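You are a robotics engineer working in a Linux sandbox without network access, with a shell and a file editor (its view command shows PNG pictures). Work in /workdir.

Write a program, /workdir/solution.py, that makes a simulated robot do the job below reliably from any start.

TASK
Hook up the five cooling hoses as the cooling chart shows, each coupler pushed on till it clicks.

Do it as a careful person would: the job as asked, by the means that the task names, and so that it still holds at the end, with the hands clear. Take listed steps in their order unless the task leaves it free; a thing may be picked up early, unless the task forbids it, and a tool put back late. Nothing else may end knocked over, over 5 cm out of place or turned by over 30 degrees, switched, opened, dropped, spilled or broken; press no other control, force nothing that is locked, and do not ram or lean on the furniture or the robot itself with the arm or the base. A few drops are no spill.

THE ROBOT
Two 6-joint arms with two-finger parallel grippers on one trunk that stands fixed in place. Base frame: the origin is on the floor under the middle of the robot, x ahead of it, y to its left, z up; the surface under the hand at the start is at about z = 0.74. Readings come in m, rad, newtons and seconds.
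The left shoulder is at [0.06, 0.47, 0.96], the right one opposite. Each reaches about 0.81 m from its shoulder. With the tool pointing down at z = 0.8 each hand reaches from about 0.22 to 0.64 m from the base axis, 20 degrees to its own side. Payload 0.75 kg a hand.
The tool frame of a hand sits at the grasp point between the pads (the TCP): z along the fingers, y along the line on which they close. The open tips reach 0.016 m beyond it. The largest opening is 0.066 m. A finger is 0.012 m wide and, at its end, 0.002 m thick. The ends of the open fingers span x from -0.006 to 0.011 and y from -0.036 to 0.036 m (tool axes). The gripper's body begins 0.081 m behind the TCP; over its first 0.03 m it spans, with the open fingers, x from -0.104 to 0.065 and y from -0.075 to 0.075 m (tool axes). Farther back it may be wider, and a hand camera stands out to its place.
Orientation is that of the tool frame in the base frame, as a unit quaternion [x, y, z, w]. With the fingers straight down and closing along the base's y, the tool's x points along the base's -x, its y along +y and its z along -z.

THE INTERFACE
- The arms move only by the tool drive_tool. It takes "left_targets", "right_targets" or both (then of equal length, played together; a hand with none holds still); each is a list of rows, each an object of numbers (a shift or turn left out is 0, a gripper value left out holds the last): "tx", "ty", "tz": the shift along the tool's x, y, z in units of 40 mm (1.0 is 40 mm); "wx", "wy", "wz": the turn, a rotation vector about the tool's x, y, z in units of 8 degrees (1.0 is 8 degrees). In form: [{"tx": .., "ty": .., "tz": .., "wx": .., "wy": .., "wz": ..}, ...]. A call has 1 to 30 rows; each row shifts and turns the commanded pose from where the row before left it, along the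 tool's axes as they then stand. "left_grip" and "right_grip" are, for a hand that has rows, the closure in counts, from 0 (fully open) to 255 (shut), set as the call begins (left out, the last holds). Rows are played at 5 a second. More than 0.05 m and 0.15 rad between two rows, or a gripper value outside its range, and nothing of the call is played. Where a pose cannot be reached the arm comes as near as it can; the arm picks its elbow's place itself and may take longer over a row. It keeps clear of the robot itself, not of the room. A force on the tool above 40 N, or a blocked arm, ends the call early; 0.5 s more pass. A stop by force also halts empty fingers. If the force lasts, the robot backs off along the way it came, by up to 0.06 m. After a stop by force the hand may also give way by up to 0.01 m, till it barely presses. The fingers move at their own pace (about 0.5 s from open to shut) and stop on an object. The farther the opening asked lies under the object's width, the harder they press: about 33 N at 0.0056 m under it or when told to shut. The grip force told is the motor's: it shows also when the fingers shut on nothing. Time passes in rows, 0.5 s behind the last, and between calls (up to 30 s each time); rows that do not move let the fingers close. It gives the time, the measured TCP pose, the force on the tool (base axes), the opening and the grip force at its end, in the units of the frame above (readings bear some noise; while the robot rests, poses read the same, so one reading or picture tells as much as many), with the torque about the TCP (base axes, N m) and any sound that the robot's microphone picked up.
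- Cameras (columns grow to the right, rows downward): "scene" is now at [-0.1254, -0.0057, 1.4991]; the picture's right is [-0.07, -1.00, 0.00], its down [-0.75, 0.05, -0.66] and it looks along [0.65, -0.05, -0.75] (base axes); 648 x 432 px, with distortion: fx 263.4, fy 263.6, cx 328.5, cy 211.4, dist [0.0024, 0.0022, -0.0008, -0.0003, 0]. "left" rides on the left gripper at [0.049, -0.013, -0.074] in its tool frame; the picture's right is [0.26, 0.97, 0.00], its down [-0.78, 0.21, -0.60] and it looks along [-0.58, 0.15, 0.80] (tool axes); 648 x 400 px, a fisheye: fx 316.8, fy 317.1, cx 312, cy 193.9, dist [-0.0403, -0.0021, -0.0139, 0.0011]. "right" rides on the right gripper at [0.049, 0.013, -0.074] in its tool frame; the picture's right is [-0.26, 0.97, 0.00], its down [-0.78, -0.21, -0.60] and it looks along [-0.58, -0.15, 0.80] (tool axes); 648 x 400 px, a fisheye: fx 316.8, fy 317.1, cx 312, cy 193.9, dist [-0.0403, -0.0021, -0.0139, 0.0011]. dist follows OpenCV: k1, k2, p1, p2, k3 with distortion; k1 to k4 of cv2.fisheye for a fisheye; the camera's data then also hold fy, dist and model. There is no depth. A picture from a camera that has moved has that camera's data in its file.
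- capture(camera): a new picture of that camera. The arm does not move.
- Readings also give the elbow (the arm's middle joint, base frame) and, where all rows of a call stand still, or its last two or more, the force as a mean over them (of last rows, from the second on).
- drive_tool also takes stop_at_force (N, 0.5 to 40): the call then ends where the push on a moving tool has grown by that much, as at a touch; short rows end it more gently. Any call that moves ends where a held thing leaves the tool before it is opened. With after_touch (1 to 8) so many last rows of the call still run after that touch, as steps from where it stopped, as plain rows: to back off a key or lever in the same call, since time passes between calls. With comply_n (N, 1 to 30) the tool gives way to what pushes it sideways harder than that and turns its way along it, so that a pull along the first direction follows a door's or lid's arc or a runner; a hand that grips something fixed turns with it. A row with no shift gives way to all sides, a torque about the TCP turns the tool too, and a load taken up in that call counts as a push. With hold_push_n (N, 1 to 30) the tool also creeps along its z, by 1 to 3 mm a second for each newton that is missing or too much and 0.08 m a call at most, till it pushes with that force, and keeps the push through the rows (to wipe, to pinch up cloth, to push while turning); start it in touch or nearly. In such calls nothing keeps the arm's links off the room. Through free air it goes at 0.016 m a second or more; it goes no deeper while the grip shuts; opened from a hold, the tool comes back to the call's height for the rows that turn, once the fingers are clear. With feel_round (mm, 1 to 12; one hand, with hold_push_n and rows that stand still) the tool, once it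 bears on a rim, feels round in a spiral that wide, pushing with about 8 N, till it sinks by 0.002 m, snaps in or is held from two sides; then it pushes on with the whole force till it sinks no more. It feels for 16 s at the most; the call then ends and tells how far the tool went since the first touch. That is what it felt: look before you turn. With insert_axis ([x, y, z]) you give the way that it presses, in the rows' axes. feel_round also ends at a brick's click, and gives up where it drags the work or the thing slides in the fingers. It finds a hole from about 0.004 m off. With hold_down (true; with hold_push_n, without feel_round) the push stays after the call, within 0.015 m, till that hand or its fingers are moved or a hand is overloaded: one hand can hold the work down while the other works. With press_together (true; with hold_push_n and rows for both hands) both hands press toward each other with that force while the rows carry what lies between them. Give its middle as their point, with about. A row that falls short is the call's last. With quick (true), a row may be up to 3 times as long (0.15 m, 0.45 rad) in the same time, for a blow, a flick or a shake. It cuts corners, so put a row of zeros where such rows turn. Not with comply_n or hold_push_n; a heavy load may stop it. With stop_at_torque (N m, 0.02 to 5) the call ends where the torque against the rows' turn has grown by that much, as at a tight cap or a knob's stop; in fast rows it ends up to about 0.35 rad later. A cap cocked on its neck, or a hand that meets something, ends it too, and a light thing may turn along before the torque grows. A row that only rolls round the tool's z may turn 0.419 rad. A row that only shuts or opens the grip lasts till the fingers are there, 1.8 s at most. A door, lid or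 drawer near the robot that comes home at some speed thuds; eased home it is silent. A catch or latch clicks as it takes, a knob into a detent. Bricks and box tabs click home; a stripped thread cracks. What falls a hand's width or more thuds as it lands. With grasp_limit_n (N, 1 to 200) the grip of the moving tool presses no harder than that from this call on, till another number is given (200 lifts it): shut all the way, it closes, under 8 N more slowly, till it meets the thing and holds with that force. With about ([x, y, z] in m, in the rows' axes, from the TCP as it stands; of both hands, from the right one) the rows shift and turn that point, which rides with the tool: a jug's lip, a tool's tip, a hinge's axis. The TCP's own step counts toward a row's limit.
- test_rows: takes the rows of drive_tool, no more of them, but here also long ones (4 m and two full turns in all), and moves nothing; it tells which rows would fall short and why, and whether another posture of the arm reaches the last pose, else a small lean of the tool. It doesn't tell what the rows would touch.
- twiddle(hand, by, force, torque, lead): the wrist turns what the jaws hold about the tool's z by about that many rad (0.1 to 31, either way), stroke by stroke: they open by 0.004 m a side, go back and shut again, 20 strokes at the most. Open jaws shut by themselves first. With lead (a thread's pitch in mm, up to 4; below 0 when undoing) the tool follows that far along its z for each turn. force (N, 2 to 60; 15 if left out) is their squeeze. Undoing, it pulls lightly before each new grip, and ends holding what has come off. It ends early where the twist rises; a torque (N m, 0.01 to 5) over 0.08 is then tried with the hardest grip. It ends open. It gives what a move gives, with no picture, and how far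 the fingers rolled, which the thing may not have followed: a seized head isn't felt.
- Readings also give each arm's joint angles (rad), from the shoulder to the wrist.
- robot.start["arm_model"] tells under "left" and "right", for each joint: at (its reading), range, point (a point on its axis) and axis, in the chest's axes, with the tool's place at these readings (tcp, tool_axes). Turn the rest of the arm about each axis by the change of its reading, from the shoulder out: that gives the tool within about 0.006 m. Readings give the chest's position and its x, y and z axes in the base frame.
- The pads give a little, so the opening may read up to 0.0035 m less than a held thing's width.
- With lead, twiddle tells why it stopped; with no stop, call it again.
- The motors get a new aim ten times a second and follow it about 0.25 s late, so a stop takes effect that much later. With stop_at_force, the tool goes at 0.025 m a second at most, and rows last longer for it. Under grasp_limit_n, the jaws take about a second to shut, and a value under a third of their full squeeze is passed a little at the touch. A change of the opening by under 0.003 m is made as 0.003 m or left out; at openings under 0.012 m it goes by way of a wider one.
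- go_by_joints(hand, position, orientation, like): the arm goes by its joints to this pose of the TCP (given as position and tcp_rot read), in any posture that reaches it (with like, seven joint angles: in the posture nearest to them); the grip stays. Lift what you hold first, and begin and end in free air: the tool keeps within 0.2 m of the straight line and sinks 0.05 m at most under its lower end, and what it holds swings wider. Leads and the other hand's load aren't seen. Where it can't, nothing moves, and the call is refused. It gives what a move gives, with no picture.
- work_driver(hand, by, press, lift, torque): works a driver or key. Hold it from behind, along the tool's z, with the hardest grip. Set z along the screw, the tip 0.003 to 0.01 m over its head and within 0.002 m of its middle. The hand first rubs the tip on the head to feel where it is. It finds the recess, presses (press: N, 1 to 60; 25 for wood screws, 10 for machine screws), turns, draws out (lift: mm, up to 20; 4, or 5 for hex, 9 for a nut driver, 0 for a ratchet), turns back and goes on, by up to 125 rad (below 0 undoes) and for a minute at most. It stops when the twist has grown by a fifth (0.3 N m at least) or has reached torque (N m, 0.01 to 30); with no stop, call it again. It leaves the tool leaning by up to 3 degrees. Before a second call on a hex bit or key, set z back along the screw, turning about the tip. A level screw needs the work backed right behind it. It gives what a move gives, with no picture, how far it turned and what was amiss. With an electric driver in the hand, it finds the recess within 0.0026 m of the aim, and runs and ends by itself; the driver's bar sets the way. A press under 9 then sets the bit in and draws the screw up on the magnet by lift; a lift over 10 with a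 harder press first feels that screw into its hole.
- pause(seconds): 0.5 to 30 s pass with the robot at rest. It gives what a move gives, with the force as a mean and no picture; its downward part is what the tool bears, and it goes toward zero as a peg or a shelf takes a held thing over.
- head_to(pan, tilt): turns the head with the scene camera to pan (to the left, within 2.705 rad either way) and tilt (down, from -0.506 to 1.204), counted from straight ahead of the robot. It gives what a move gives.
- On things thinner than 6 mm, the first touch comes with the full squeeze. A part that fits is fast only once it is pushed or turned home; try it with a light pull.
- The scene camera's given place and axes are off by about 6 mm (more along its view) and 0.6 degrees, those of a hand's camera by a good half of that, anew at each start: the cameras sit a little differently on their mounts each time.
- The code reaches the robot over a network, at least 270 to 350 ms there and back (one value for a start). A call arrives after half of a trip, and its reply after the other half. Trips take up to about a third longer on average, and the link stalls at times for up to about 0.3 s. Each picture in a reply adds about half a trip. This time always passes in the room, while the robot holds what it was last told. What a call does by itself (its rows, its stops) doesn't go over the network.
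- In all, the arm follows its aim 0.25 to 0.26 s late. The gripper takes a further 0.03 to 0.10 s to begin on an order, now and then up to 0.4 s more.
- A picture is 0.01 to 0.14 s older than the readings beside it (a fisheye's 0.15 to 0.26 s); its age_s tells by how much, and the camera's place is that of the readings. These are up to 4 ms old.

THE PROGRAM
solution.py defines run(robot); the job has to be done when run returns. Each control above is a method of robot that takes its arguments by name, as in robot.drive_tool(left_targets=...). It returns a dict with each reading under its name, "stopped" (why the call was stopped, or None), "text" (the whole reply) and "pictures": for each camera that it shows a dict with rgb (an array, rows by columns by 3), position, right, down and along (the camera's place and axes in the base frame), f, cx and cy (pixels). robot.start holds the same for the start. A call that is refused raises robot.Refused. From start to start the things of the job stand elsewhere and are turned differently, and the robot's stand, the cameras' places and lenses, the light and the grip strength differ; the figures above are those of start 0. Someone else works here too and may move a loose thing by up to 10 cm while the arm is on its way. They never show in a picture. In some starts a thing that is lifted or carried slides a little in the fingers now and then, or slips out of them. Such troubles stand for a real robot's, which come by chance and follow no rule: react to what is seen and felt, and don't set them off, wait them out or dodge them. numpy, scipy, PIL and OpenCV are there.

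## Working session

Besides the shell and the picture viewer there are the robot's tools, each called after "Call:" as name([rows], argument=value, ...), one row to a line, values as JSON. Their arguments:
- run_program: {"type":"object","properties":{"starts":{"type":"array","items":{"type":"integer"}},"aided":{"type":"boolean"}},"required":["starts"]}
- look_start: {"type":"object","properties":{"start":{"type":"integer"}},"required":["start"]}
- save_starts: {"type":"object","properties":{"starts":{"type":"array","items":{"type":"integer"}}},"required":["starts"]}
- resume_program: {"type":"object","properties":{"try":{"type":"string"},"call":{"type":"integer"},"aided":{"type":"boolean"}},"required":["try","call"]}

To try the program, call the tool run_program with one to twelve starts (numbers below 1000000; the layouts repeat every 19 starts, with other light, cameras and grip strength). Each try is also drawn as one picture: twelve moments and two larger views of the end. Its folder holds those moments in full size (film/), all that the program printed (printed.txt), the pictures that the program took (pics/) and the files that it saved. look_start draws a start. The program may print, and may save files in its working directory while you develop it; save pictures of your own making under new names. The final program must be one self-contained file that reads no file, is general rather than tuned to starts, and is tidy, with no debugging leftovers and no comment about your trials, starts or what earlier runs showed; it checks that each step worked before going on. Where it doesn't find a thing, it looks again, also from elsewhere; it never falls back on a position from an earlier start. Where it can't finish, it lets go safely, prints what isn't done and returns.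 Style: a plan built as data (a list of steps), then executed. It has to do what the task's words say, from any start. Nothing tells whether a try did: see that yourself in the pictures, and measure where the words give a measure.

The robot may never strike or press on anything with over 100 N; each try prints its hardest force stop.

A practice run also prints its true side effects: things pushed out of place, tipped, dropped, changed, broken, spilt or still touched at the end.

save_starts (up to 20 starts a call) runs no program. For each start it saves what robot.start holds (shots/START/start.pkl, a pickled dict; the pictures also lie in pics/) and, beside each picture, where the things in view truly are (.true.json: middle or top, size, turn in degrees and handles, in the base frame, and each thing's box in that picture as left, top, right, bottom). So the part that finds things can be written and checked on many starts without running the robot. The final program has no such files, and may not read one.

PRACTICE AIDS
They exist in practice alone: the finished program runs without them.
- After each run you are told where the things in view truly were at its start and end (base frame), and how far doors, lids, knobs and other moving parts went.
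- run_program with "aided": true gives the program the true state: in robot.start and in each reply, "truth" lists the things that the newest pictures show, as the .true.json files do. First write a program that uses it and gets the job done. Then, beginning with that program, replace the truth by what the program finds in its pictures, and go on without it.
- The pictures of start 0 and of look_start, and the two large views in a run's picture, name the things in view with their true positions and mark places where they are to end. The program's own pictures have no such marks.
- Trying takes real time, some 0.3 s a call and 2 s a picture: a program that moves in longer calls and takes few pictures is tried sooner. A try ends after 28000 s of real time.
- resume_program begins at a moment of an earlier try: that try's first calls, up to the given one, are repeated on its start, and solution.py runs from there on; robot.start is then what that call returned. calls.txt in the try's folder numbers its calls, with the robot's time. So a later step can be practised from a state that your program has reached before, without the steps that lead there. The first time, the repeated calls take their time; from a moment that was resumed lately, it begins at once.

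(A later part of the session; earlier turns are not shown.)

View /workdir/v/m0.png

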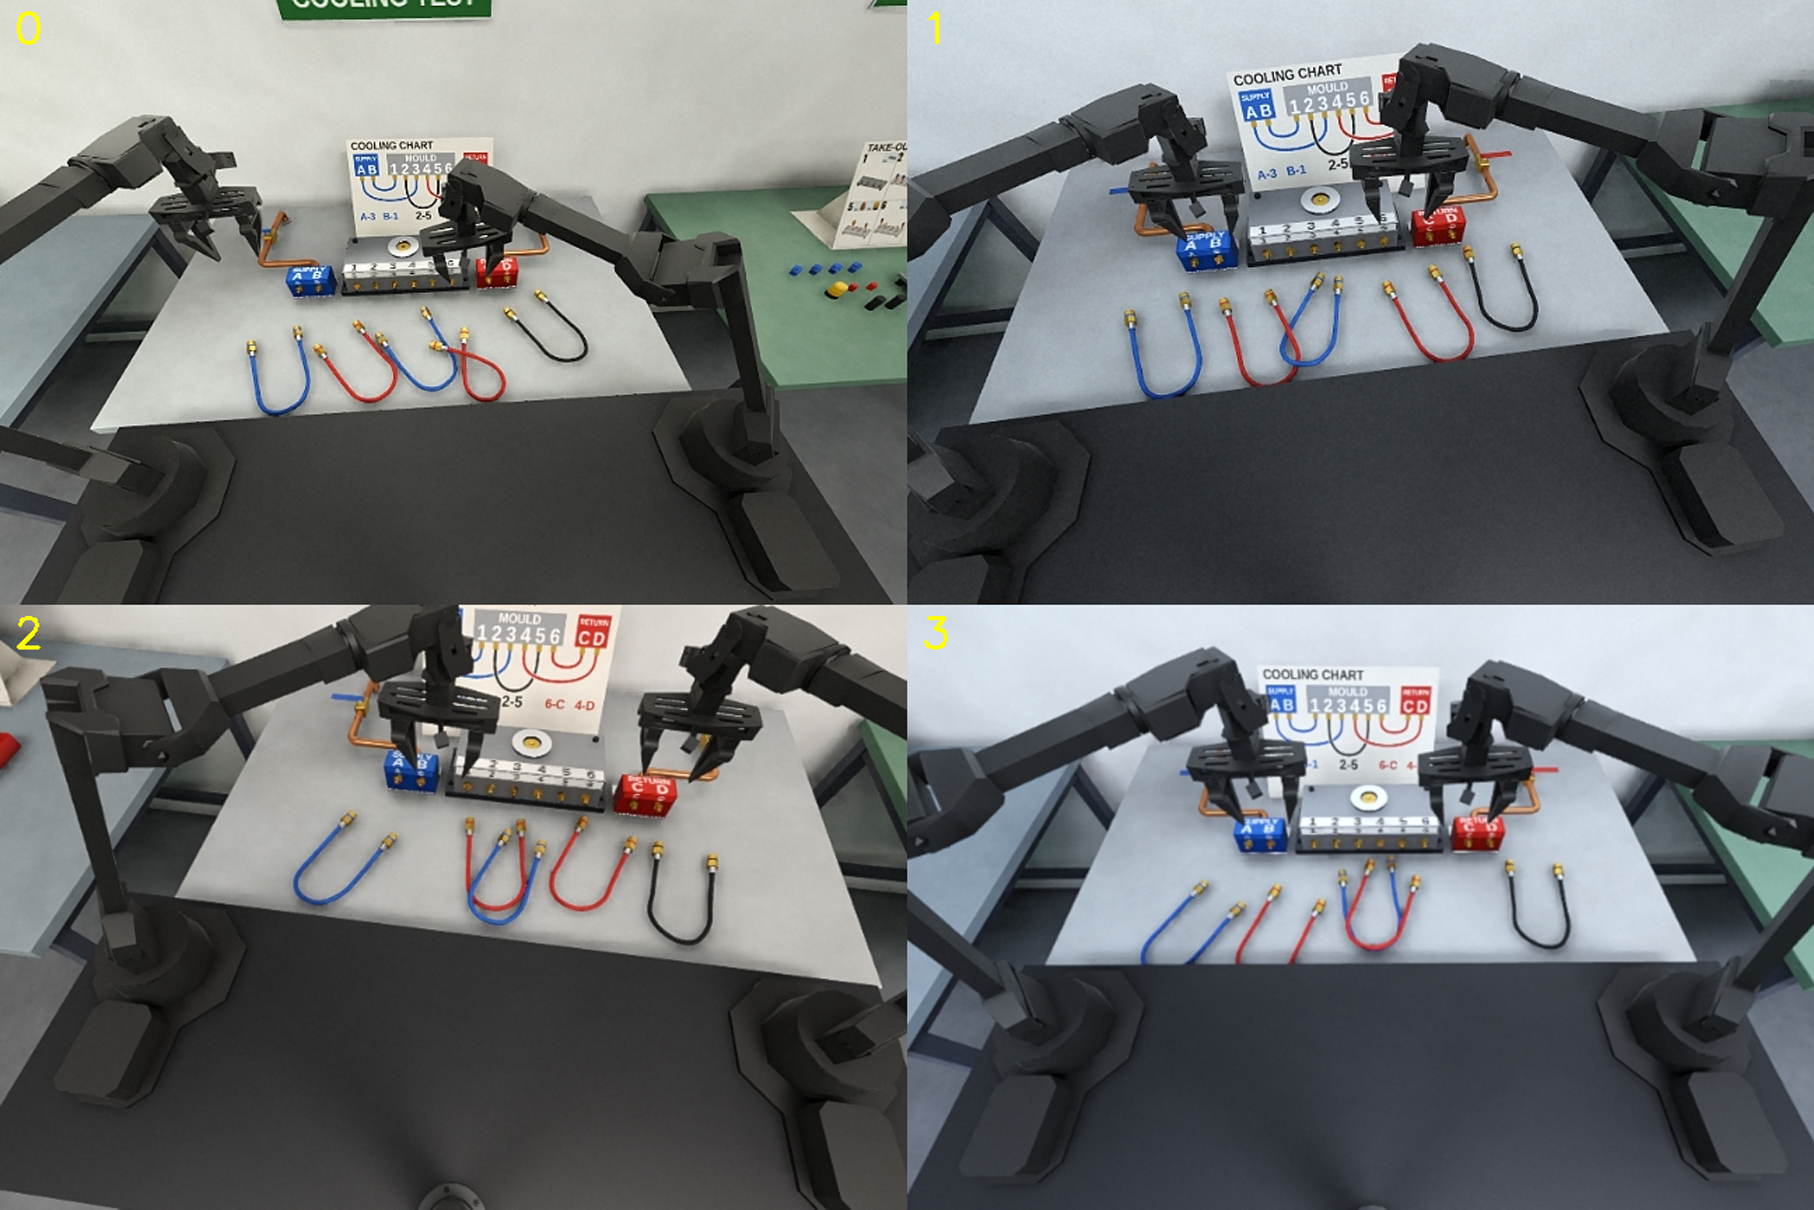

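View /workdir/v/m1.png

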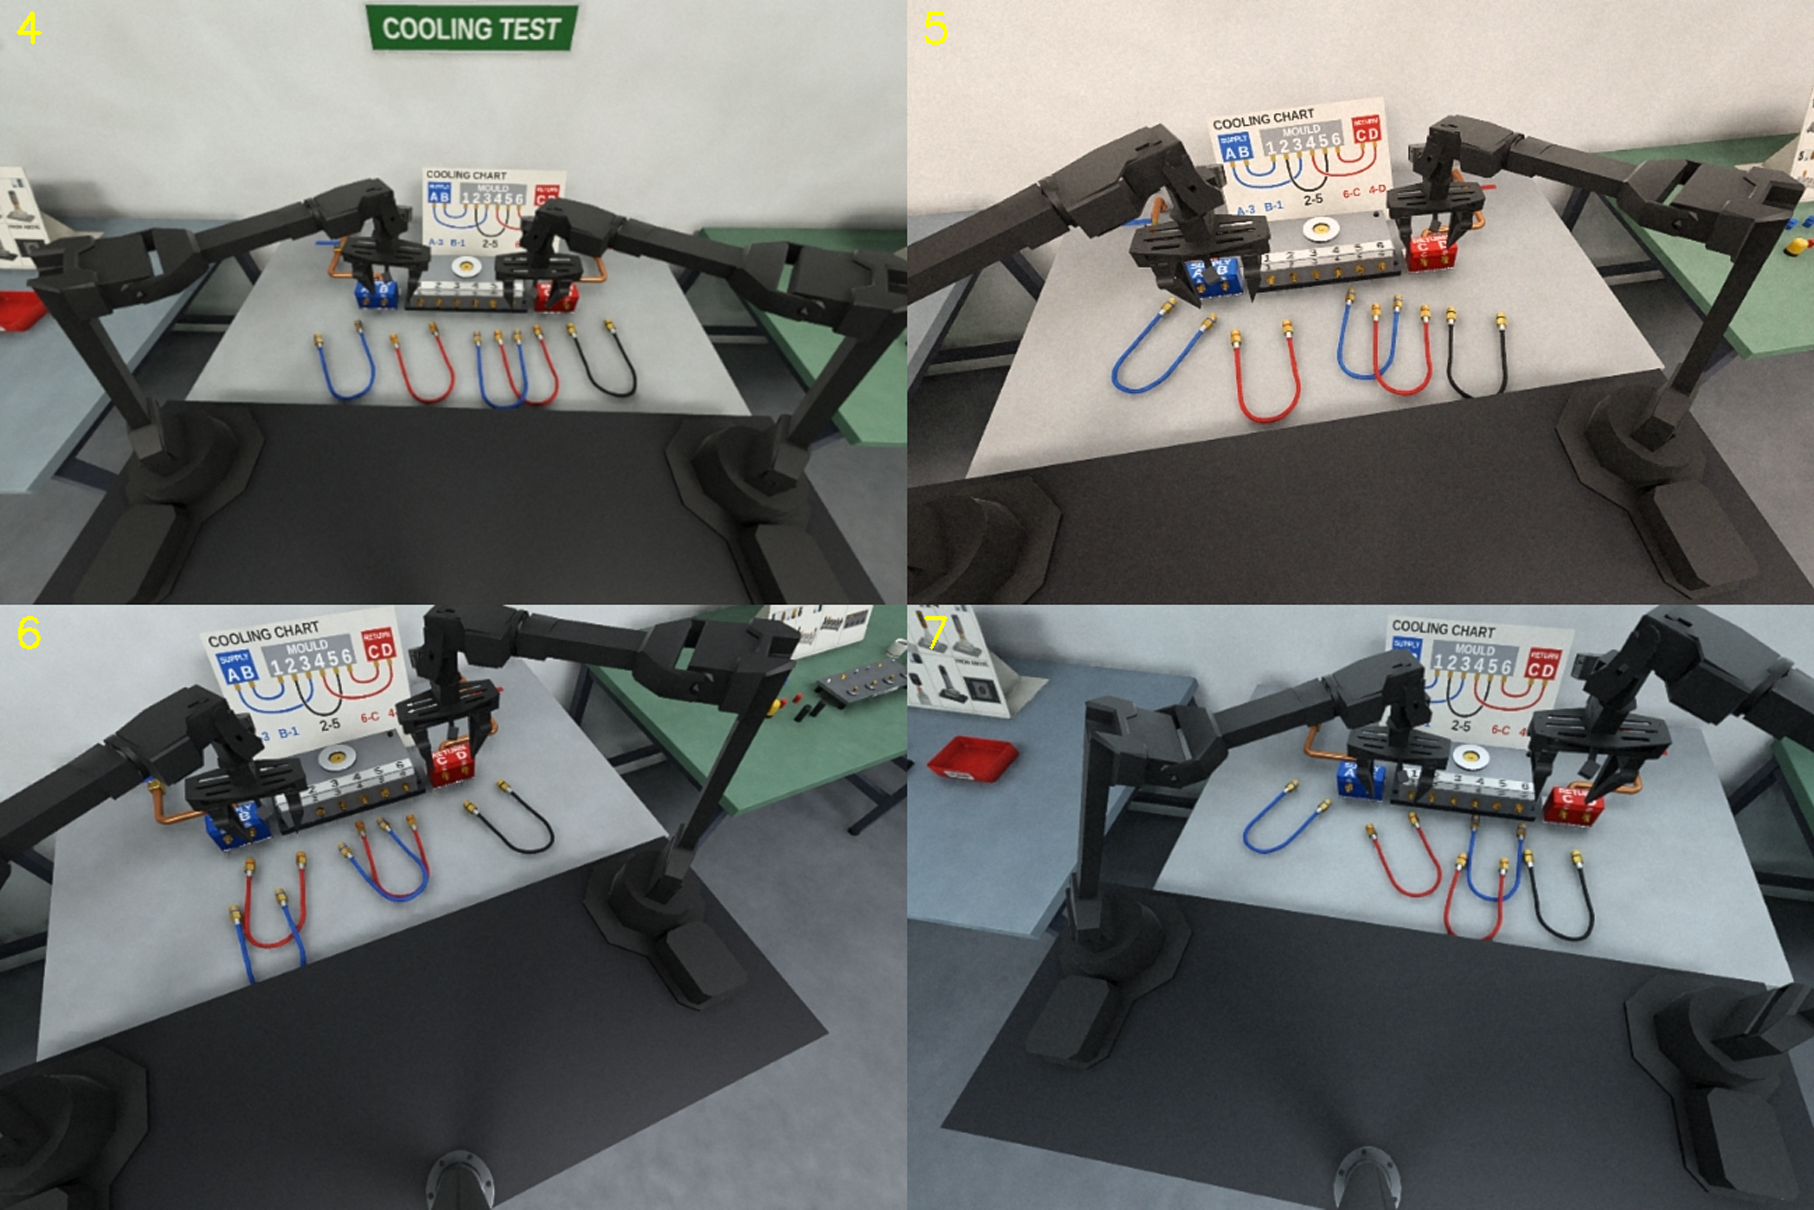

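View /workdir/v/m2.png

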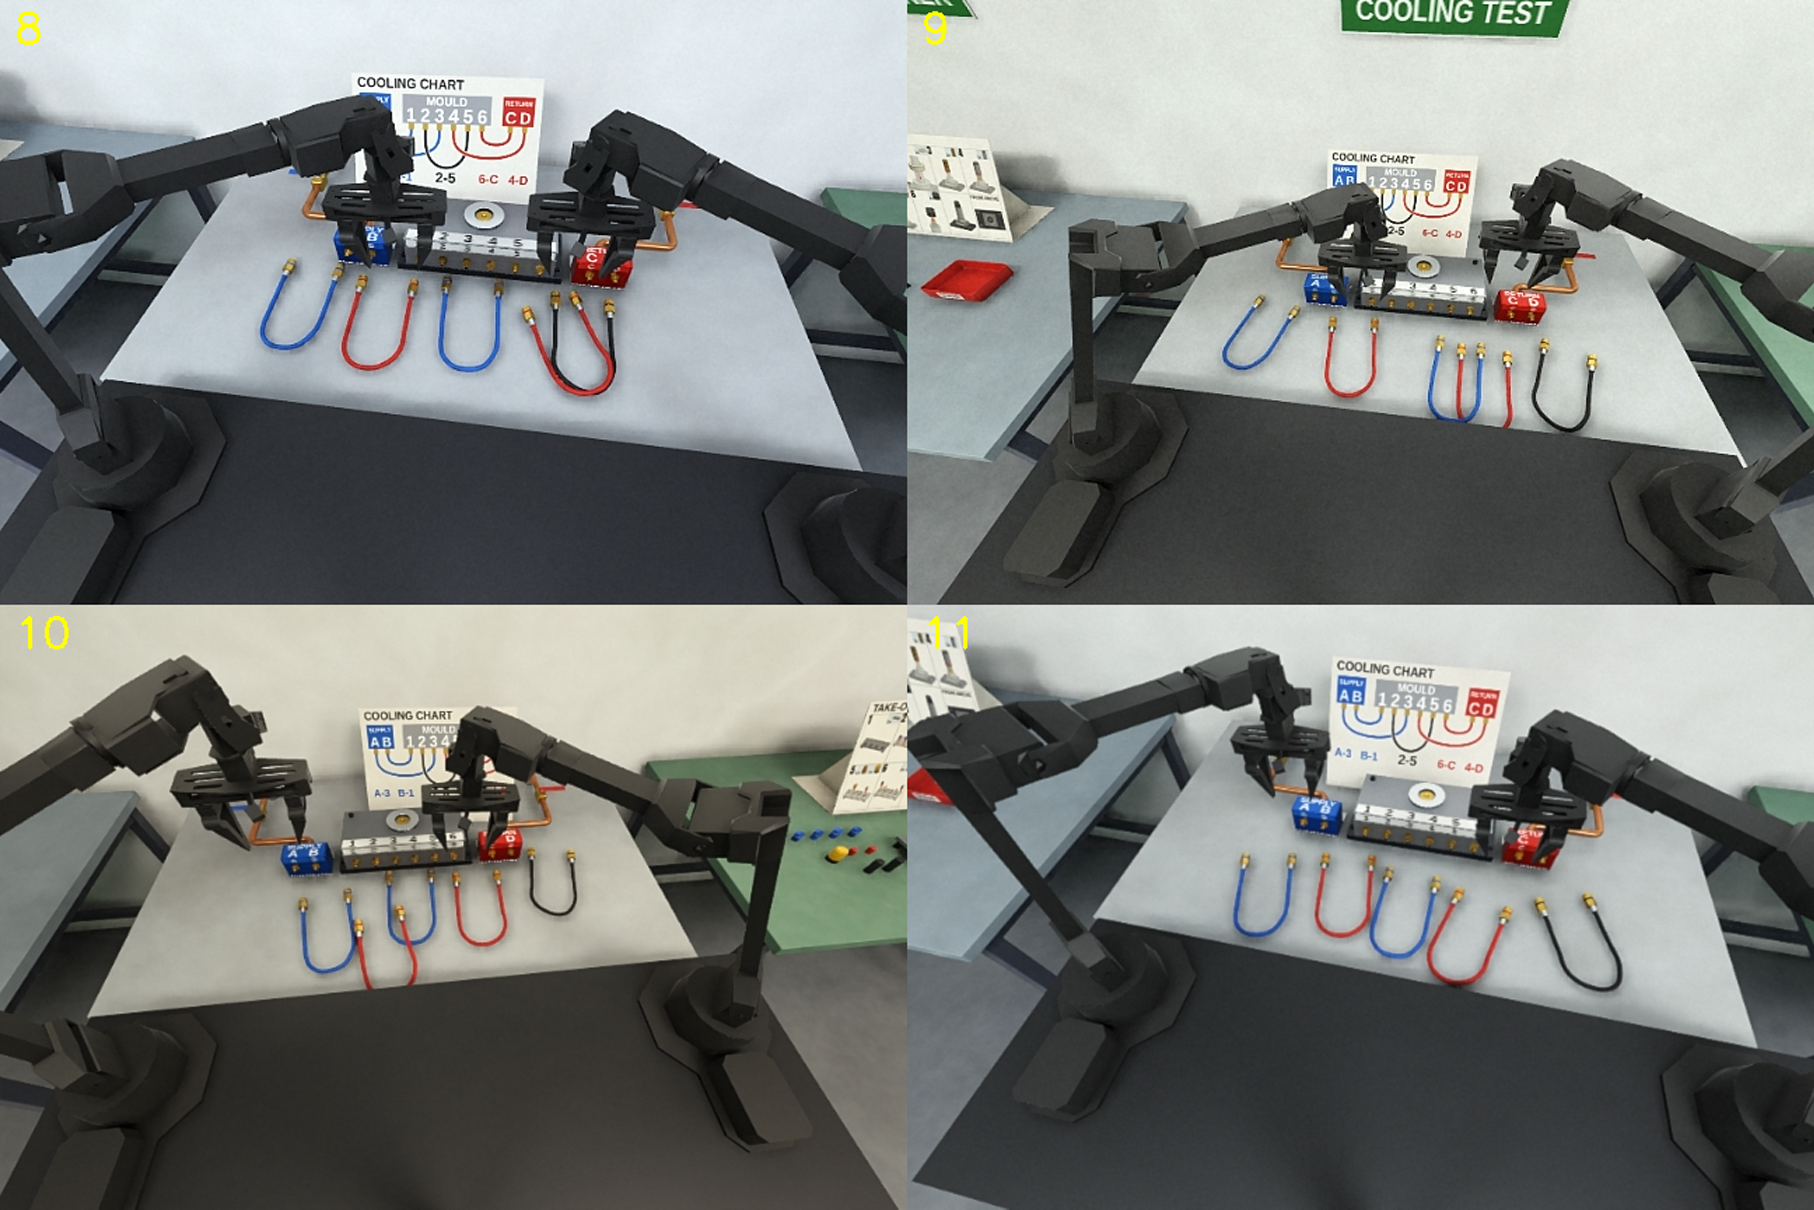

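View /workdir/v/m3.png

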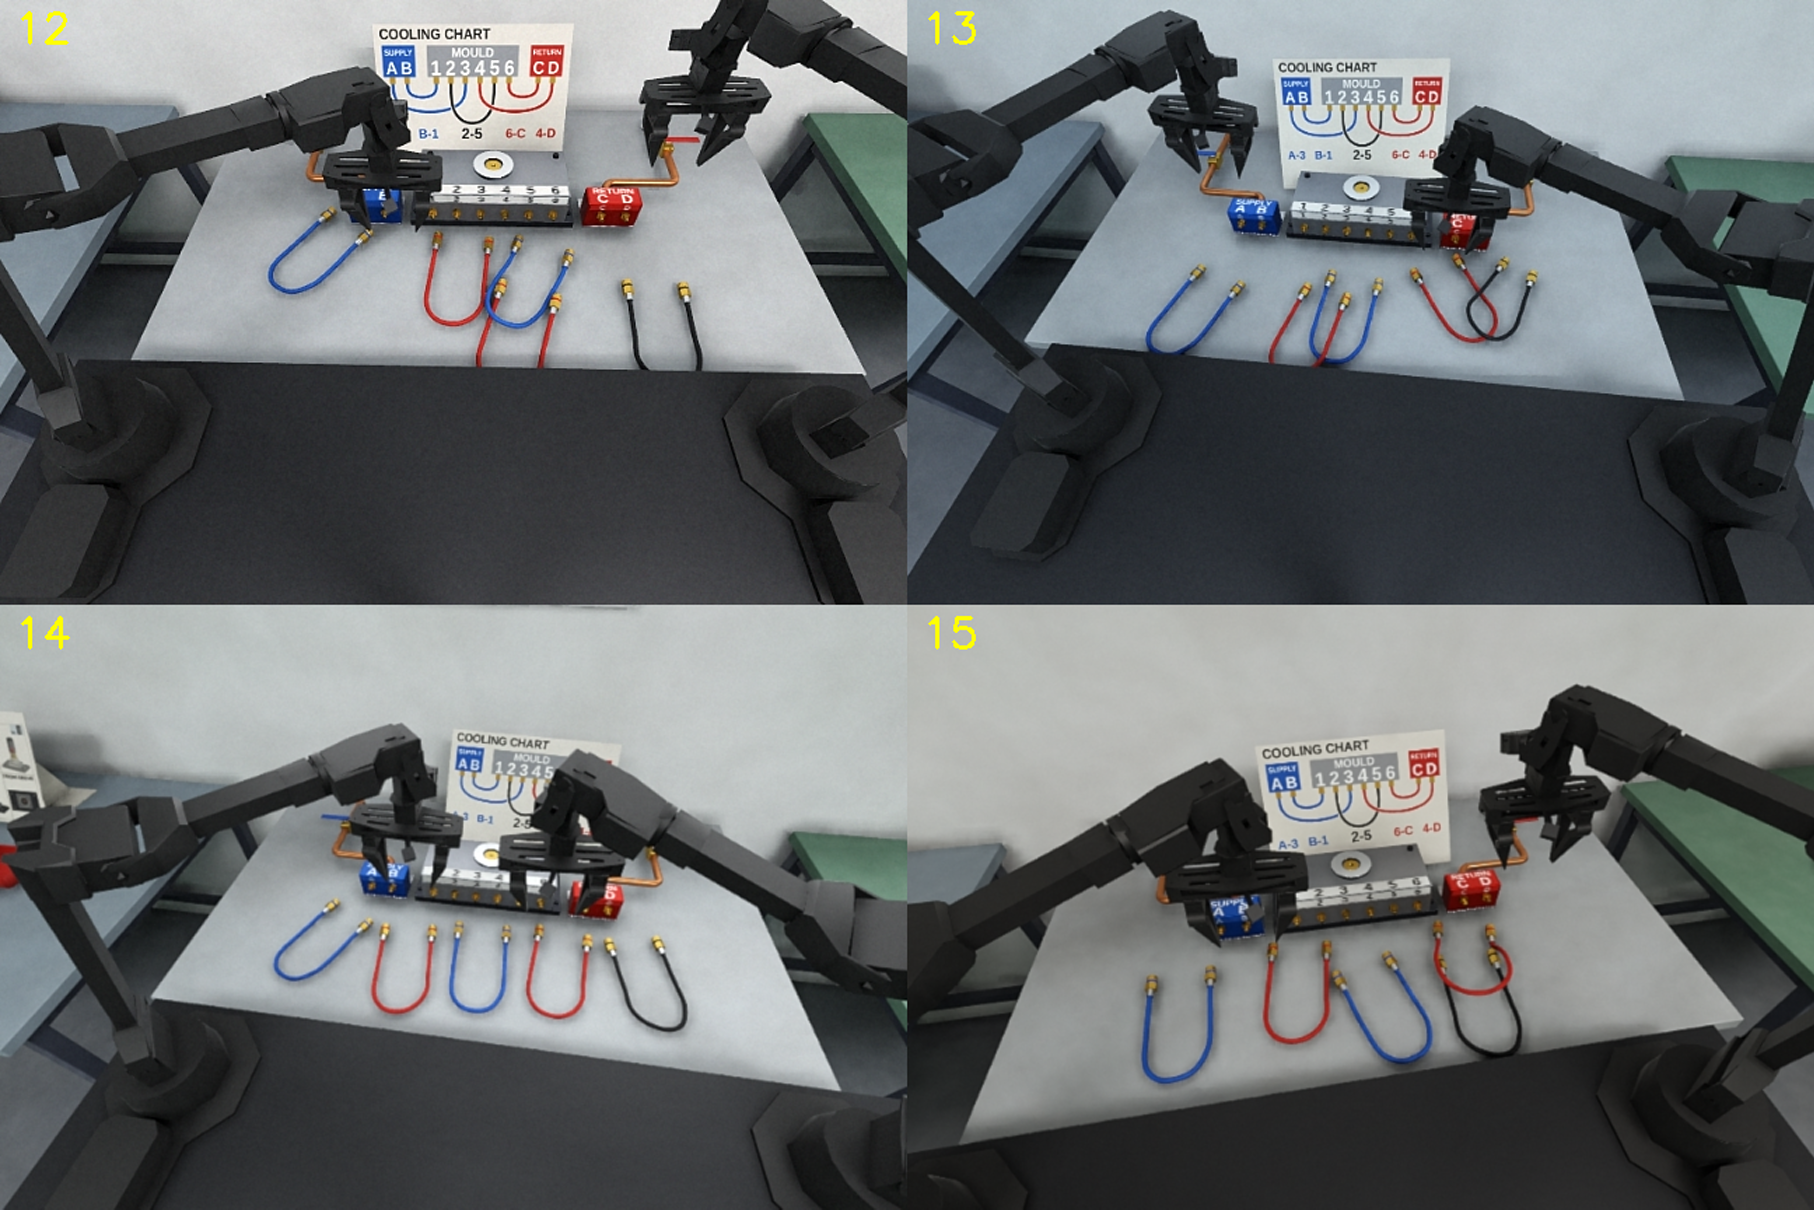

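View /workdir/v/m4.png

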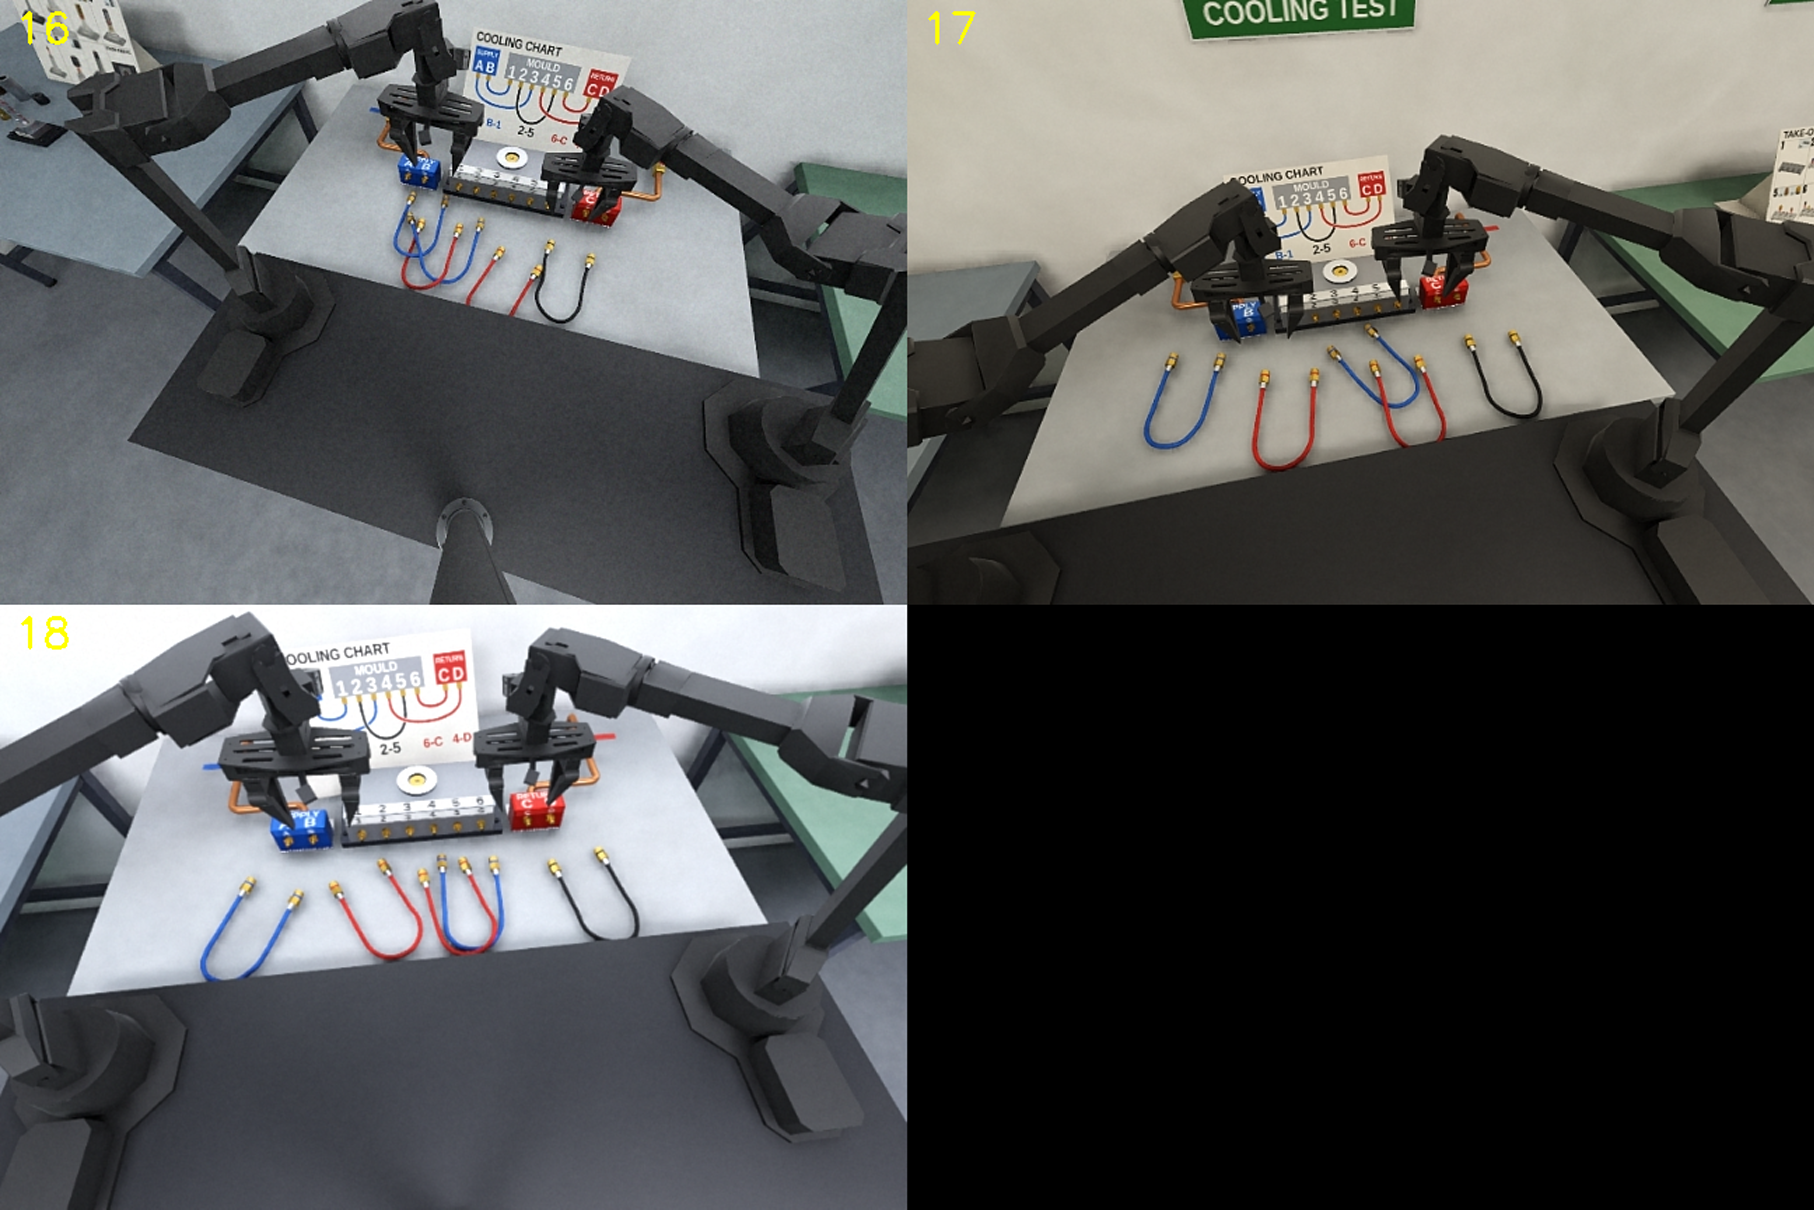

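```bash
cd /workdir; cat > summ.py <<'E'
import json,numpy as np
for s in range(19):
    T=json.load(open(f'shots/{s}/pics/000_scene.true.json'))['things']
    print(s,' | '.join(f"{t['name'][:3]} {t['centre'][0]:.2f},{t['centre'][1]:.2f},{t['centre'][2]:.3f} {t['yaw']:.0f}/{t['tilt']}" for t in T if 'coupler' in t['name']))
print(set(t['name'] for s in range(19) for c in ['scene','left','right'] for t in json.load(open(f'shots/{s}/pics/000_{c}.true.json'))['things']))
E
python summ.py
cat > xlib.py <<'E'
import numpy as np, pickle, time
from scipy.spatial.transform import Rotation as Rot
DOWN=np.diag([-1.,1.,-1.])
def pose(r,h): return np.array(r[h+'_position']),Rot.from_quat(r[h+'_tcp_rot']).as_matrix()
def rows_to(p0,R0,p1,R1,step=0.04,astep=0.13,n=None):
    rv=Rot.from_matrix(R0.T@R1).as_rotvec()
    n=n or int(max(1,np.ceil(np.linalg.norm(p1-p0)/step),np.ceil(np.linalg.norm(rv)/astep)))
    out=[];R=R0
    for i in range(n):
        t=R.T@(p1-p0)/n/0.04; w=rv/n/np.radians(8)
        out.append(dict(tx=t[0],ty=t[1],tz=t[2],wx=w[0],wy=w[1],wz=w[2]))
        R=R@Rot.from_rotvec(rv/n).as_matrix()
    return [{k:float(v) for k,v in o.items()} for o in out]
def ori(yaw=0,pitch=0):
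    return Rot.from_euler('z',yaw,degrees=True).as_matrix()@Rot.from_euler('y',-pitch,degrees=True).as_matrix()@DOWN
E
cat > x1.py <<'E'
def run(robot):
    log=[]
    st=robot.start
    cmd={h:pose(st,h) for h in ('left','right')}
    def go(h,p,R,**kw):
        p=np.array(p,float)
        r=robot.drive_tool(**{h+'_targets':rows_to(*cmd[h],p,R)},**kw)
        cmd[h]=(p,R)
        pm,Rm=pose(r,h)
        print(h,'t',r['time_s'],'err',np.round((pm-p)*1000,1),np.round(np.degrees(Rot.from_matrix(Rm@R.T).as_rotvec()),1),r[h+'_wrist_force'],list(r.get('pictures',{}).keys()))
        log.append(r); return r
    def cap(c):
        r=robot.capture(camera=c); log.append(r); return r
    r=go('left',[0.3,0.45,1.05],ori()); print(r['text']); print(r.keys())
    go('right',[0.3,-0.45,1.05],ori())
    r=robot.head_to(pan=0,tilt=0.9); print(r['text']); log.append(r)
    r=cap('scene'); print(r['text'])
    go('right',[0.42,-0.05,0.92],ori()); cap('right')
    go('right',[0.45,-0.05,0.84],ori()); cap('right')
    go('right',[0.45,-0.05,0.80],ori()); cap('right')
    go('right',[0.43,-0.05,0.80],ori(0,30)); cap('right')
    go('right',[0.44,-0.17,0.80],ori(0,0)); cap('right')
    go('right',[0.44,-0.17,0.80],ori(0,0),right_grip=180); cap('right')
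    go('right',[0.3,-0.45,1.05],ori())
    go('left',[0.42,0.1,0.92],ori()); cap('left')
    go('left',[0.45,0.1,0.82],ori()); cap('left')
    go('left',[0.42,0.2,0.80],ori()); cap('left');cap('scene')
    pickle.dump(log,open('log.pkl','wb'))
E
cat xlib.py x1.py > solution.py
```

```text
0 blu 0.39,0.47,0.750 -69/90 | blu 0.43,0.36,0.750 -69/90 | blu 0.40,0.15,0.750 -58/90 | blu 0.47,0.04,0.750 -66/90 | bla 0.45,-0.17,0.750 -59/90 | bla 0.51,-0.27,0.750 -59/90 | red 0.37,0.30,0.750 -53/90 | red 0.44,0.21,0.750 -54/90 | red 0.37,0.01,0.751 158/85 | red 0.39,-0.05,0.750 83/92
1 blu 0.39,0.40,0.750 -74/90 | blu 0.42,0.30,0.750 -74/90 | blu 0.43,0.03,0.750 -121/90 | blu 0.42,-0.01,0.750 -99/90 | bla 0.46,-0.31,0.750 -93/90 | bla 0.45,-0.42,0.750 -93/90 | red 0.40,0.21,0.750 -73/90 | red 0.40,0.12,0.752 -68/85 | red 0.39,-0.12,0.750 -75/90 | red 0.42,-0.23,0.750 -75/90
2 blu 0.45,0.32,0.750 -115/90 | blu 0.40,0.22,0.750 -115/90 | blu 0.45,-0.01,0.750 -113/90 | blu 0.43,-0.09,0.750 -102/90 | bla 0.46,-0.33,0.750 -99/90 | bla 0.44,-0.44,0.750 -99/90 | red 0.47,0.06,0.750 -84/90 | red 0.48,-0.05,0.750 -84/90 | red 0.50,-0.17,0.750 -113/90 | red 0.46,-0.27,0.750 -113/90
3 blu 0.40,0.38,0.750 -122/90 | blu 0.34,0.29,0.750 -122/90 | blu 0.42,0.06,0.750 -85/90 | blu 0.46,-0.05,0.750 -88/90 | bla 0.45,-0.32,0.750 -95/90 | bla 0.44,-0.43,0.750 -95/90 | red 0.39,0.21,0.750 -112/90 | red 0.34,0.11,0.750 -112/90 | red 0.45,0.00,0.750 -107/90 | red 0.41,-0.10,0.750 -107/89
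4 blu 0.39,0.38,0.750 -63/90 | blu 0.43,0.29,0.750 -63/90 | blu 0.40,-0.03,0.750 -86/90 | blu 0.41,-0.14,0.750 -87/90 | bla 0.44,-0.29,0.750 -81/90 | bla 0.45,-0.39,0.750 -81/90 | red 0.39,0.18,0.750 -67/90 | red 0.43,0.08,0.750 -67/90 | red 0.41,-0.09,0.750 -79/90 | red 0.43,-0.20,0.750 -79/90
5 blu 0.54,0.31,0.750 -124/90 | blu 0.48,0.22,0.750 -124/90 | blu 0.50,-0.09,0.750 -109/90 | blu 0.46,-0.20,0.750 -107/90 | bla 0.41,-0.30,0.750 -107/90 | bla 0.38,-0.41,0.750 -107/90 | red 0.42,0.16,0.750 -86/90 | red 0.43,0.05,0.750 -86/90 | red 0.45,-0.14,0.750 -101/90 | red 0.42,-0.25,0.750 -102/90
6 blu 0.38,0.25,0.750 -86/90 | blu 0.38,0.15,0.751 -84/86 | blu 0.45,0.00,0.750 -75/90 | blu 0.49,-0.10,0.750 -74/90 | bla 0.46,-0.30,0.750 -72/90 | bla 0.49,-0.41,0.750 -72/90 | red 0.48,0.20,0.750 -102/90 | red 0.46,0.10,0.750 -100/90 | red 0.49,-0.05,0.750 -91/90 | red 0.47,-0.16,0.750 -93/90
7 blu 0.56,0.33,0.750 -117/90 | blu 0.51,0.23,0.750 -117/90 | blu 0.51,-0.13,0.750 -94/90 | blu 0.51,-0.24,0.750 -94/90 | bla 0.43,-0.26,0.750 -82/90 | bla 0.45,-0.36,0.750 -82/90 | red 0.45,0.10,0.750 -61/90 | red 0.50,0.01,0.750 -61/90 | red 0.40,-0.11,0.750 -102/90 | red 0.40,-0.20,0.751 -95/86
8 blu 0.52,0.45,0.750 -91/90 | blu 0.51,0.34,0.750 -91/90 | blu 0.51,0.11,0.750 -87/90 | blu 0.52,0.00,0.750 -87/90 | bla 0.50,-0.11,0.750 -90/90 | bla 0.49,-0.22,0.750 -91/90 | red 0.49,0.29,0.750 -89/90 | red 0.49,0.18,0.750 -89/90 | red 0.45,-0.06,0.750 -69/90 | red 0.50,-0.15,0.750 -70/90
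9 blu 0.49,0.38,0.750 -104/90 | blu 0.46,0.28,0.750 -104/90 | blu 0.41,-0.10,0.750 -100/90 | blu 0.40,-0.20,0.750 -98/90 | bla 0.43,-0.35,0.750 -108/90 | bla 0.40,-0.46,0.750 -108/90 | red 0.43,0.17,0.750 -85/90 | red 0.44,0.06,0.750 -85/90 | red 0.39,-0.15,0.750 -95/90 | red 0.38,-0.26,0.750 -95/90
10 blu 0.45,0.30,0.750 -81/90 | blu 0.47,0.20,0.750 -81/90 | blu 0.51,0.10,0.750 -91/90 | blu 0.51,-0.01,0.750 -91/90 | bla 0.56,-0.29,0.750 -102/90 | bla 0.54,-0.40,0.750 -102/90 | red 0.37,0.17,0.750 -83/90 | red 0.40,0.07,0.751 -80/86 | red 0.49,-0.07,0.750 -92/90 | red 0.49,-0.18,0.750 -92/90
11 blu 0.42,0.43,0.750 -77/90 | blu 0.45,0.33,0.750 -77/90 | blu 0.46,0.10,0.750 -93/90 | blu 0.45,-0.00,0.750 -93/90 | bla 0.44,-0.23,0.750 -71/90 | bla 0.47,-0.34,0.750 -71/90 | red 0.47,0.25,0.750 -82/90 | red 0.48,0.15,0.750 -82/90 | red 0.43,-0.05,0.750 -106/90 | red 0.40,-0.16,0.750 -106/90
12 blu 0.57,0.31,0.750 -124/90 | blu 0.51,0.22,0.750 -124/90 | blu 0.49,-0.10,0.750 -109/90 | blu 0.46,-0.20,0.750 -109/90 | bla 0.38,-0.31,0.750 -92/90 | bla 0.38,-0.42,0.750 -92/90 | red 0.50,0.07,0.750 -96/90 | red 0.49,-0.04,0.750 -96/90 | red 0.38,-0.06,0.750 -107/90 | red 0.35,-0.17,0.750 -107/90
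13 blu 0.42,0.45,0.750 -110/90 | blu 0.38,0.35,0.750 -110/90 | blu 0.43,0.15,0.750 -97/90 | blu 0.42,0.04,0.750 -97/90 | bla 0.51,-0.23,0.751 -123/87 | bla 0.47,-0.30,0.750 -109/90 | red 0.39,0.20,0.750 -106/90 | red 0.37,0.11,0.750 -101/89 | red 0.46,-0.04,0.750 -62/90 | red 0.51,-0.14,0.750 -62/90
14 blu 0.50,0.42,0.750 -117/90 | blu 0.45,0.32,0.750 -117/90 | blu 0.47,0.10,0.750 -89/90 | blu 0.47,-0.00,0.750 -89/90 | bla 0.47,-0.23,0.750 -79/90 | bla 0.49,-0.34,0.750 -79/90 | red 0.44,0.27,0.750 -84/90 | red 0.45,0.16,0.750 -84/90 | red 0.48,-0.07,0.750 -98/90 | red 0.47,-0.18,0.750 -98/90
15 blu 0.46,0.31,0.750 -88/90 | blu 0.46,0.20,0.750 -88/90 | blu 0.41,-0.04,0.750 -74/90 | blu 0.44,-0.15,0.750 -74/90 | bla 0.41,-0.24,0.750 -91/90 | bla 0.41,-0.35,0.750 -91/90 | red 0.50,0.08,0.750 -97/90 | red 0.49,-0.03,0.750 -97/90 | red 0.50,-0.26,0.750 -104/90 | red 0.48,-0.36,0.750 -103/90
16 blu 0.50,0.35,0.750 -90/90 | blu 0.51,0.26,0.750 -85/90 | blu 0.43,0.33,0.753 -58/82 | blu 0.46,0.14,0.750 -88/90 | bla 0.44,-0.05,0.750 -99/90 | bla 0.42,-0.16,0.750 -99/90 | red 0.41,0.30,0.750 -89/90 | red 0.42,0.19,0.750 -90/90 | red 0.38,0.07,0.750 -106/90 | red 0.35,-0.03,0.750 -107/90
17 blu 0.51,0.31,0.750 -102/90 | blu 0.49,0.20,0.750 -102/90 | blu 0.46,-0.06,0.750 -63/90 | blu 0.51,-0.15,0.750 -64/90 | bla 0.42,-0.37,0.750 -94/90 | bla 0.42,-0.48,0.750 -94/90 | red 0.42,0.10,0.750 -99/90 | red 0.40,-0.00,0.750 -99/90 | red 0.40,-0.14,0.751 -88/86 | red 0.39,-0.24,0.750 -87/90
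18 blu 0.42,0.36,0.750 -113/90 | blu 0.37,0.26,0.750 -113/90 | blu 0.43,-0.04,0.750 -92/90 | blu 0.41,-0.14,0.750 -90/90 | bla 0.39,-0.27,0.750 -79/90 | bla 0.41,-0.37,0.750 -79/90 | red 0.39,0.18,0.750 -65/90 | red 0.43,0.08,0.750 -65/90 | red 0.40,0.00,0.750 -81/90 | red 0.42,-0.08,0.750 -75/90
{'black hose coupler', 'red hose', 'red hose coupler', 'blue hose coupler', 'blue hose', 'black hose'}
```

Call:
run_program(starts=[14], aided=true)

```text
start 14: the program ran to its end; ended at 33 s after 24 calls; force stops 0; side effects: none; picture: runs/003_start14/film.png
truly, at the start (base frame, m): blue hose middle [0.373, 0.421, 0.746]; blue hose coupler middle [0.5, 0.418, 0.75], turned -117.0 degrees; blue hose coupler middle [0.451, 0.322, 0.75], turned -117.0 degrees; blue hose middle [0.356, 0.048, 0.746]; blue hose coupler middle [0.469, 0.105, 0.75], turned -89.0 degrees; blue hose coupler middle [0.472, -0.003, 0.75], turned -89.0 degrees; black hose middle [0.367, -0.308, 0.746]; black hose coupler middle [0.468, -0.233, 0.75], turned -79.0 degrees; black hose coupler middle [0.489, -0.339, 0.75], turned -79.0 degrees; red hose middle [0.332, 0.205, 0.746]; red hose coupler middle [0.44, 0.27, 0.75], turned -84.0 degrees; red hose coupler middle [0.451, 0.163, 0.75], turned -84.0 degrees; red hose middle [0.365, -0.113, 0.746]; red hose coupler middle [0.485, -0.075, 0.75], turned -98.0 degrees; red hose coupler middle [0.471, -0.182, 0.75], turned -98.0 degrees
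truly, at the end (base frame, m): blue hose middle [0.373, 0.421, 0.746]; blue hose coupler middle [0.5, 0.418, 0.75], turned -117.0 degrees; blue hose coupler middle [0.451, 0.322, 0.75], turned -117.0 degrees; blue hose middle [0.356, 0.048, 0.746]; blue hose coupler middle [0.469, 0.105, 0.75], turned -89.0 degrees; blue hose coupler middle [0.472, -0.003, 0.75], turned -89.0 degrees; black hose middle [0.367, -0.308, 0.746]; black hose coupler middle [0.468, -0.233, 0.75], turned -79.0 degrees; black hose coupler middle [0.489, -0.339, 0.75], turned -79.0 degrees; red hose middle [0.332, 0.205, 0.746]; red hose coupler middle [0.44, 0.27, 0.75], turned -84.0 degrees; red hose coupler middle [0.451, 0.163, 0.75], turned -84.0 degrees; red hose middle [0.365, -0.113, 0.746]; red hose coupler middle [0.485, -0.075, 0.75], turned -98.0 degrees; red hose coupler middle [0.471, -0.182, 0.75], turned -98.0 degrees
.0658]
right_tcp_rot: [-0.003, 1.0, -0.011, -0.004]
right_wrist_force: [-1.9, -2.3, -1.8]
right_wrist_torque: [0.08, 0.05, 0.06]
right_finger_gap: 0.066
right_gripper_force: 0.0
right_joint angles: [1.077, 0.438, 0.0, 0.932, -0.002, 1.792, 1.072]
right_elbow: [0.1461, -0.31, 1.2062]
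left joints allow a turn about the tool's z of: [2.967, -2.967]
chest position: [0.0, -0.0002, 0.96]
chest axes: [[1.0, 0.0, 0.0], [0.0, 1.0, 0.0], [0.0, 0.0, 1.0]]
head pan, tilt: [0.14, 0.824]
dict_keys(['stopped', 'text', 'time_s', 'left_position', 'left_tcp_rot', 'left_wrist_force', 'left_wrist_torque', 'left_finger_gap', 'left_gripper_force', 'left_joint angles', 'left_elbow', 'right_position', 'right_tcp_rot', 'right_wrist_force', 'right_wrist_torque', 'right_finger_gap', 'right_gripper_force', 'right_joint angles', 'right_elbow', "left joints allow a turn about the tool's z of", 'chest position', 'chest axes', 'head pan, tilt', 'truth', 'pictures'])
right t 5.3 err [ 0.7  1.3 -0.3] [1.  0.2 0.1] [6.6, 2.8, 3.3] []
time_s: 6.7
left_position: [0.3009, 0.4491, 1.0474]
left_tcp_rot: [0.002, 1.0, -0.009, -0.001]
left_wrist_force: [4.9, -1.9, 2.2]
left_wrist_torque: [0.03, 0.07, 0.1]
left_finger_gap: 0.066
left_gripper_force: 0.1
left_joint angles: [0.072, -0.386, 0.0, 2.0, 0.017, 1.529, 0.066]
left_elbow: [0.0019, 0.4739, 1.2599]
right_position: [0.3006, -0.4488, 1.0496]
right_tcp_rot: [0.001, 1.0, 0.011, -0.002]
right_wrist_force: [5.1, 1.8, 2.4]
right_wrist_torque: [-0.05, 0.08, -0.07]
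right_finger_gap: 0.066
right_gripper_force: 0.1
right_joint angles: [0.07, -0.386, 0.0, 1.993, 0.021, 1.538, 0.07]
right_elbow: [0.0021, -0.4739, 1.2601]
chest position: [0.0, -0.0002, 0.96]
chest axes: [[1.0, 0.0, 0.0], [0.0, 1.0, 0.0], [0.0, 0.0, 1.0]]
head pan, tilt: [0.002, 0.902]
taken
right t 10.3 err [-1.3 -3.3  1.5] [0.2 0.3 0. ] [-10.8, -13.4, -2.9] []
right t 12.3 err [-4.   1.8  1.4] [ 0.1  0.5 -0.1] [-12.9, -12.8, -0.3] []
right t 14.0 err [-1.6  4.3  6.7] [ 0.8 -0.2 -0.1] [1.0, 2.2, 2.9] []
right t 16.5 err [ 0.1 -0.4 -8.3] [-0.6  0.8 -0.4] [7.4, 9.6, -4.8] []
right t 18.9 err [-2.1 -1.  -9.4] [-0.3  0.8  0. ] [4.2, 3.4, -4.6] []
right t 20.9 err [-3.2 -0.8 -8.7] [-0.2  1.1 -0.1] [4.4, 3.2, -4.1] []
right t 24.5 err [-2.6  1.1 -7.7] [ 1.1  0.8 -0.2] [-0.1, 0.5, -5.1] []
left t 27.4 err [-1.2  0.9  1.9] [ 0.   0.2 -0.3] [-7.9, 8.8, -0.8] []
left t 29.4 err [-4.5 -0.6  0.8] [ 0.2  0.5 -0.1] [-9.2, 7.6, 1.3] []
left t 31.4 err [-1.4 -3.1 -5.9] [ 0.3  0.7 -0.1] [7.9, -6.7, -4.9] []
```

```bash
cd /workdir; ls runs/003_start14 runs/003_start14/pics; cat runs/003_start14/calls.txt | cut -c1-200 | head -30; cat > mont.py <<'E'
import sys,cv2,numpy as np
def mont(files,out,cols=2,sc=1.4):
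    ims=[cv2.imread(f) if isinstance(f,str) else f for f in files]
    H=max(i.shape[0] for i in ims);W=max(i.shape[1] for i in ims)
    ims=[cv2.copyMakeBorder(i,0,H-i.shape[0],0,W-i.shape[1],cv2.BORDER_CONSTANT) for i in ims]
    for i,f in zip(ims,files):
        if isinstance(f,str): cv2.putText(i,f.split('/')[-1][:-4],(5,15),0,0.5,(0,255,255),1)
    while len(ims)%cols: ims.append(ims[0]*0)
    m=np.vstack([np.hstack(ims[k:k+cols]) for k in range(0,len(ims),cols)])
    cv2.imwrite(out,cv2.resize(m,None,fx=sc,fy=sc,interpolation=cv2.INTER_CUBIC if sc>1 else cv2.INTER_AREA))
if __name__=='__main__':
    mont(sys.argv[4:],sys.argv[1],int(sys.argv[2]),float(sys.argv[3]))
E
python mont.py v/a.png 2 1.4 $(ls runs/003_start14/pics/*right.png | tail -6)
```

```text
runs/003_start14:
calls.txt
film
film.png
log.pkl
pics
printed.txt
solution.py

runs/003_start14/pics:
000_left.json
000_left.png
000_right.json
000_right.png
000_scene.json
000_scene.png
005_scene.json
005_scene.png
007_right.json
007_right.png
010_right.json
010_right.png
012_right.json
012_right.png
014_right.json
014_right.png
017_right.json
017_right.png
019_right.json
019_right.png
023_left.json
023_left.png
025_left.json
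025_left.png
028_left.json
028_left.png
029_scene.json
029_scene.png
1 2.3 s drive_tool
2 5.3 s drive_tool
3 6.7 s head_to
4 7.0 s capture
5 10.3 s drive_tool
6 10.7 s capture
7 12.3 s drive_tool
8 12.7 s capture
9 14.0 s drive_tool
10 14.3 s capture
11 16.5 s drive_tool
12 16.8 s capture
13 18.9 s drive_tool
14 19.3 s capture
15 20.9 s drive_tool
16 21.3 s capture
17 24.5 s drive_tool
18 27.4 s drive_tool
19 27.8 s capture
20 29.4 s drive_tool
21 29.7 s capture
22 31.4 s drive_tool
23 31.8 s capture
24 32.3 s capture
```

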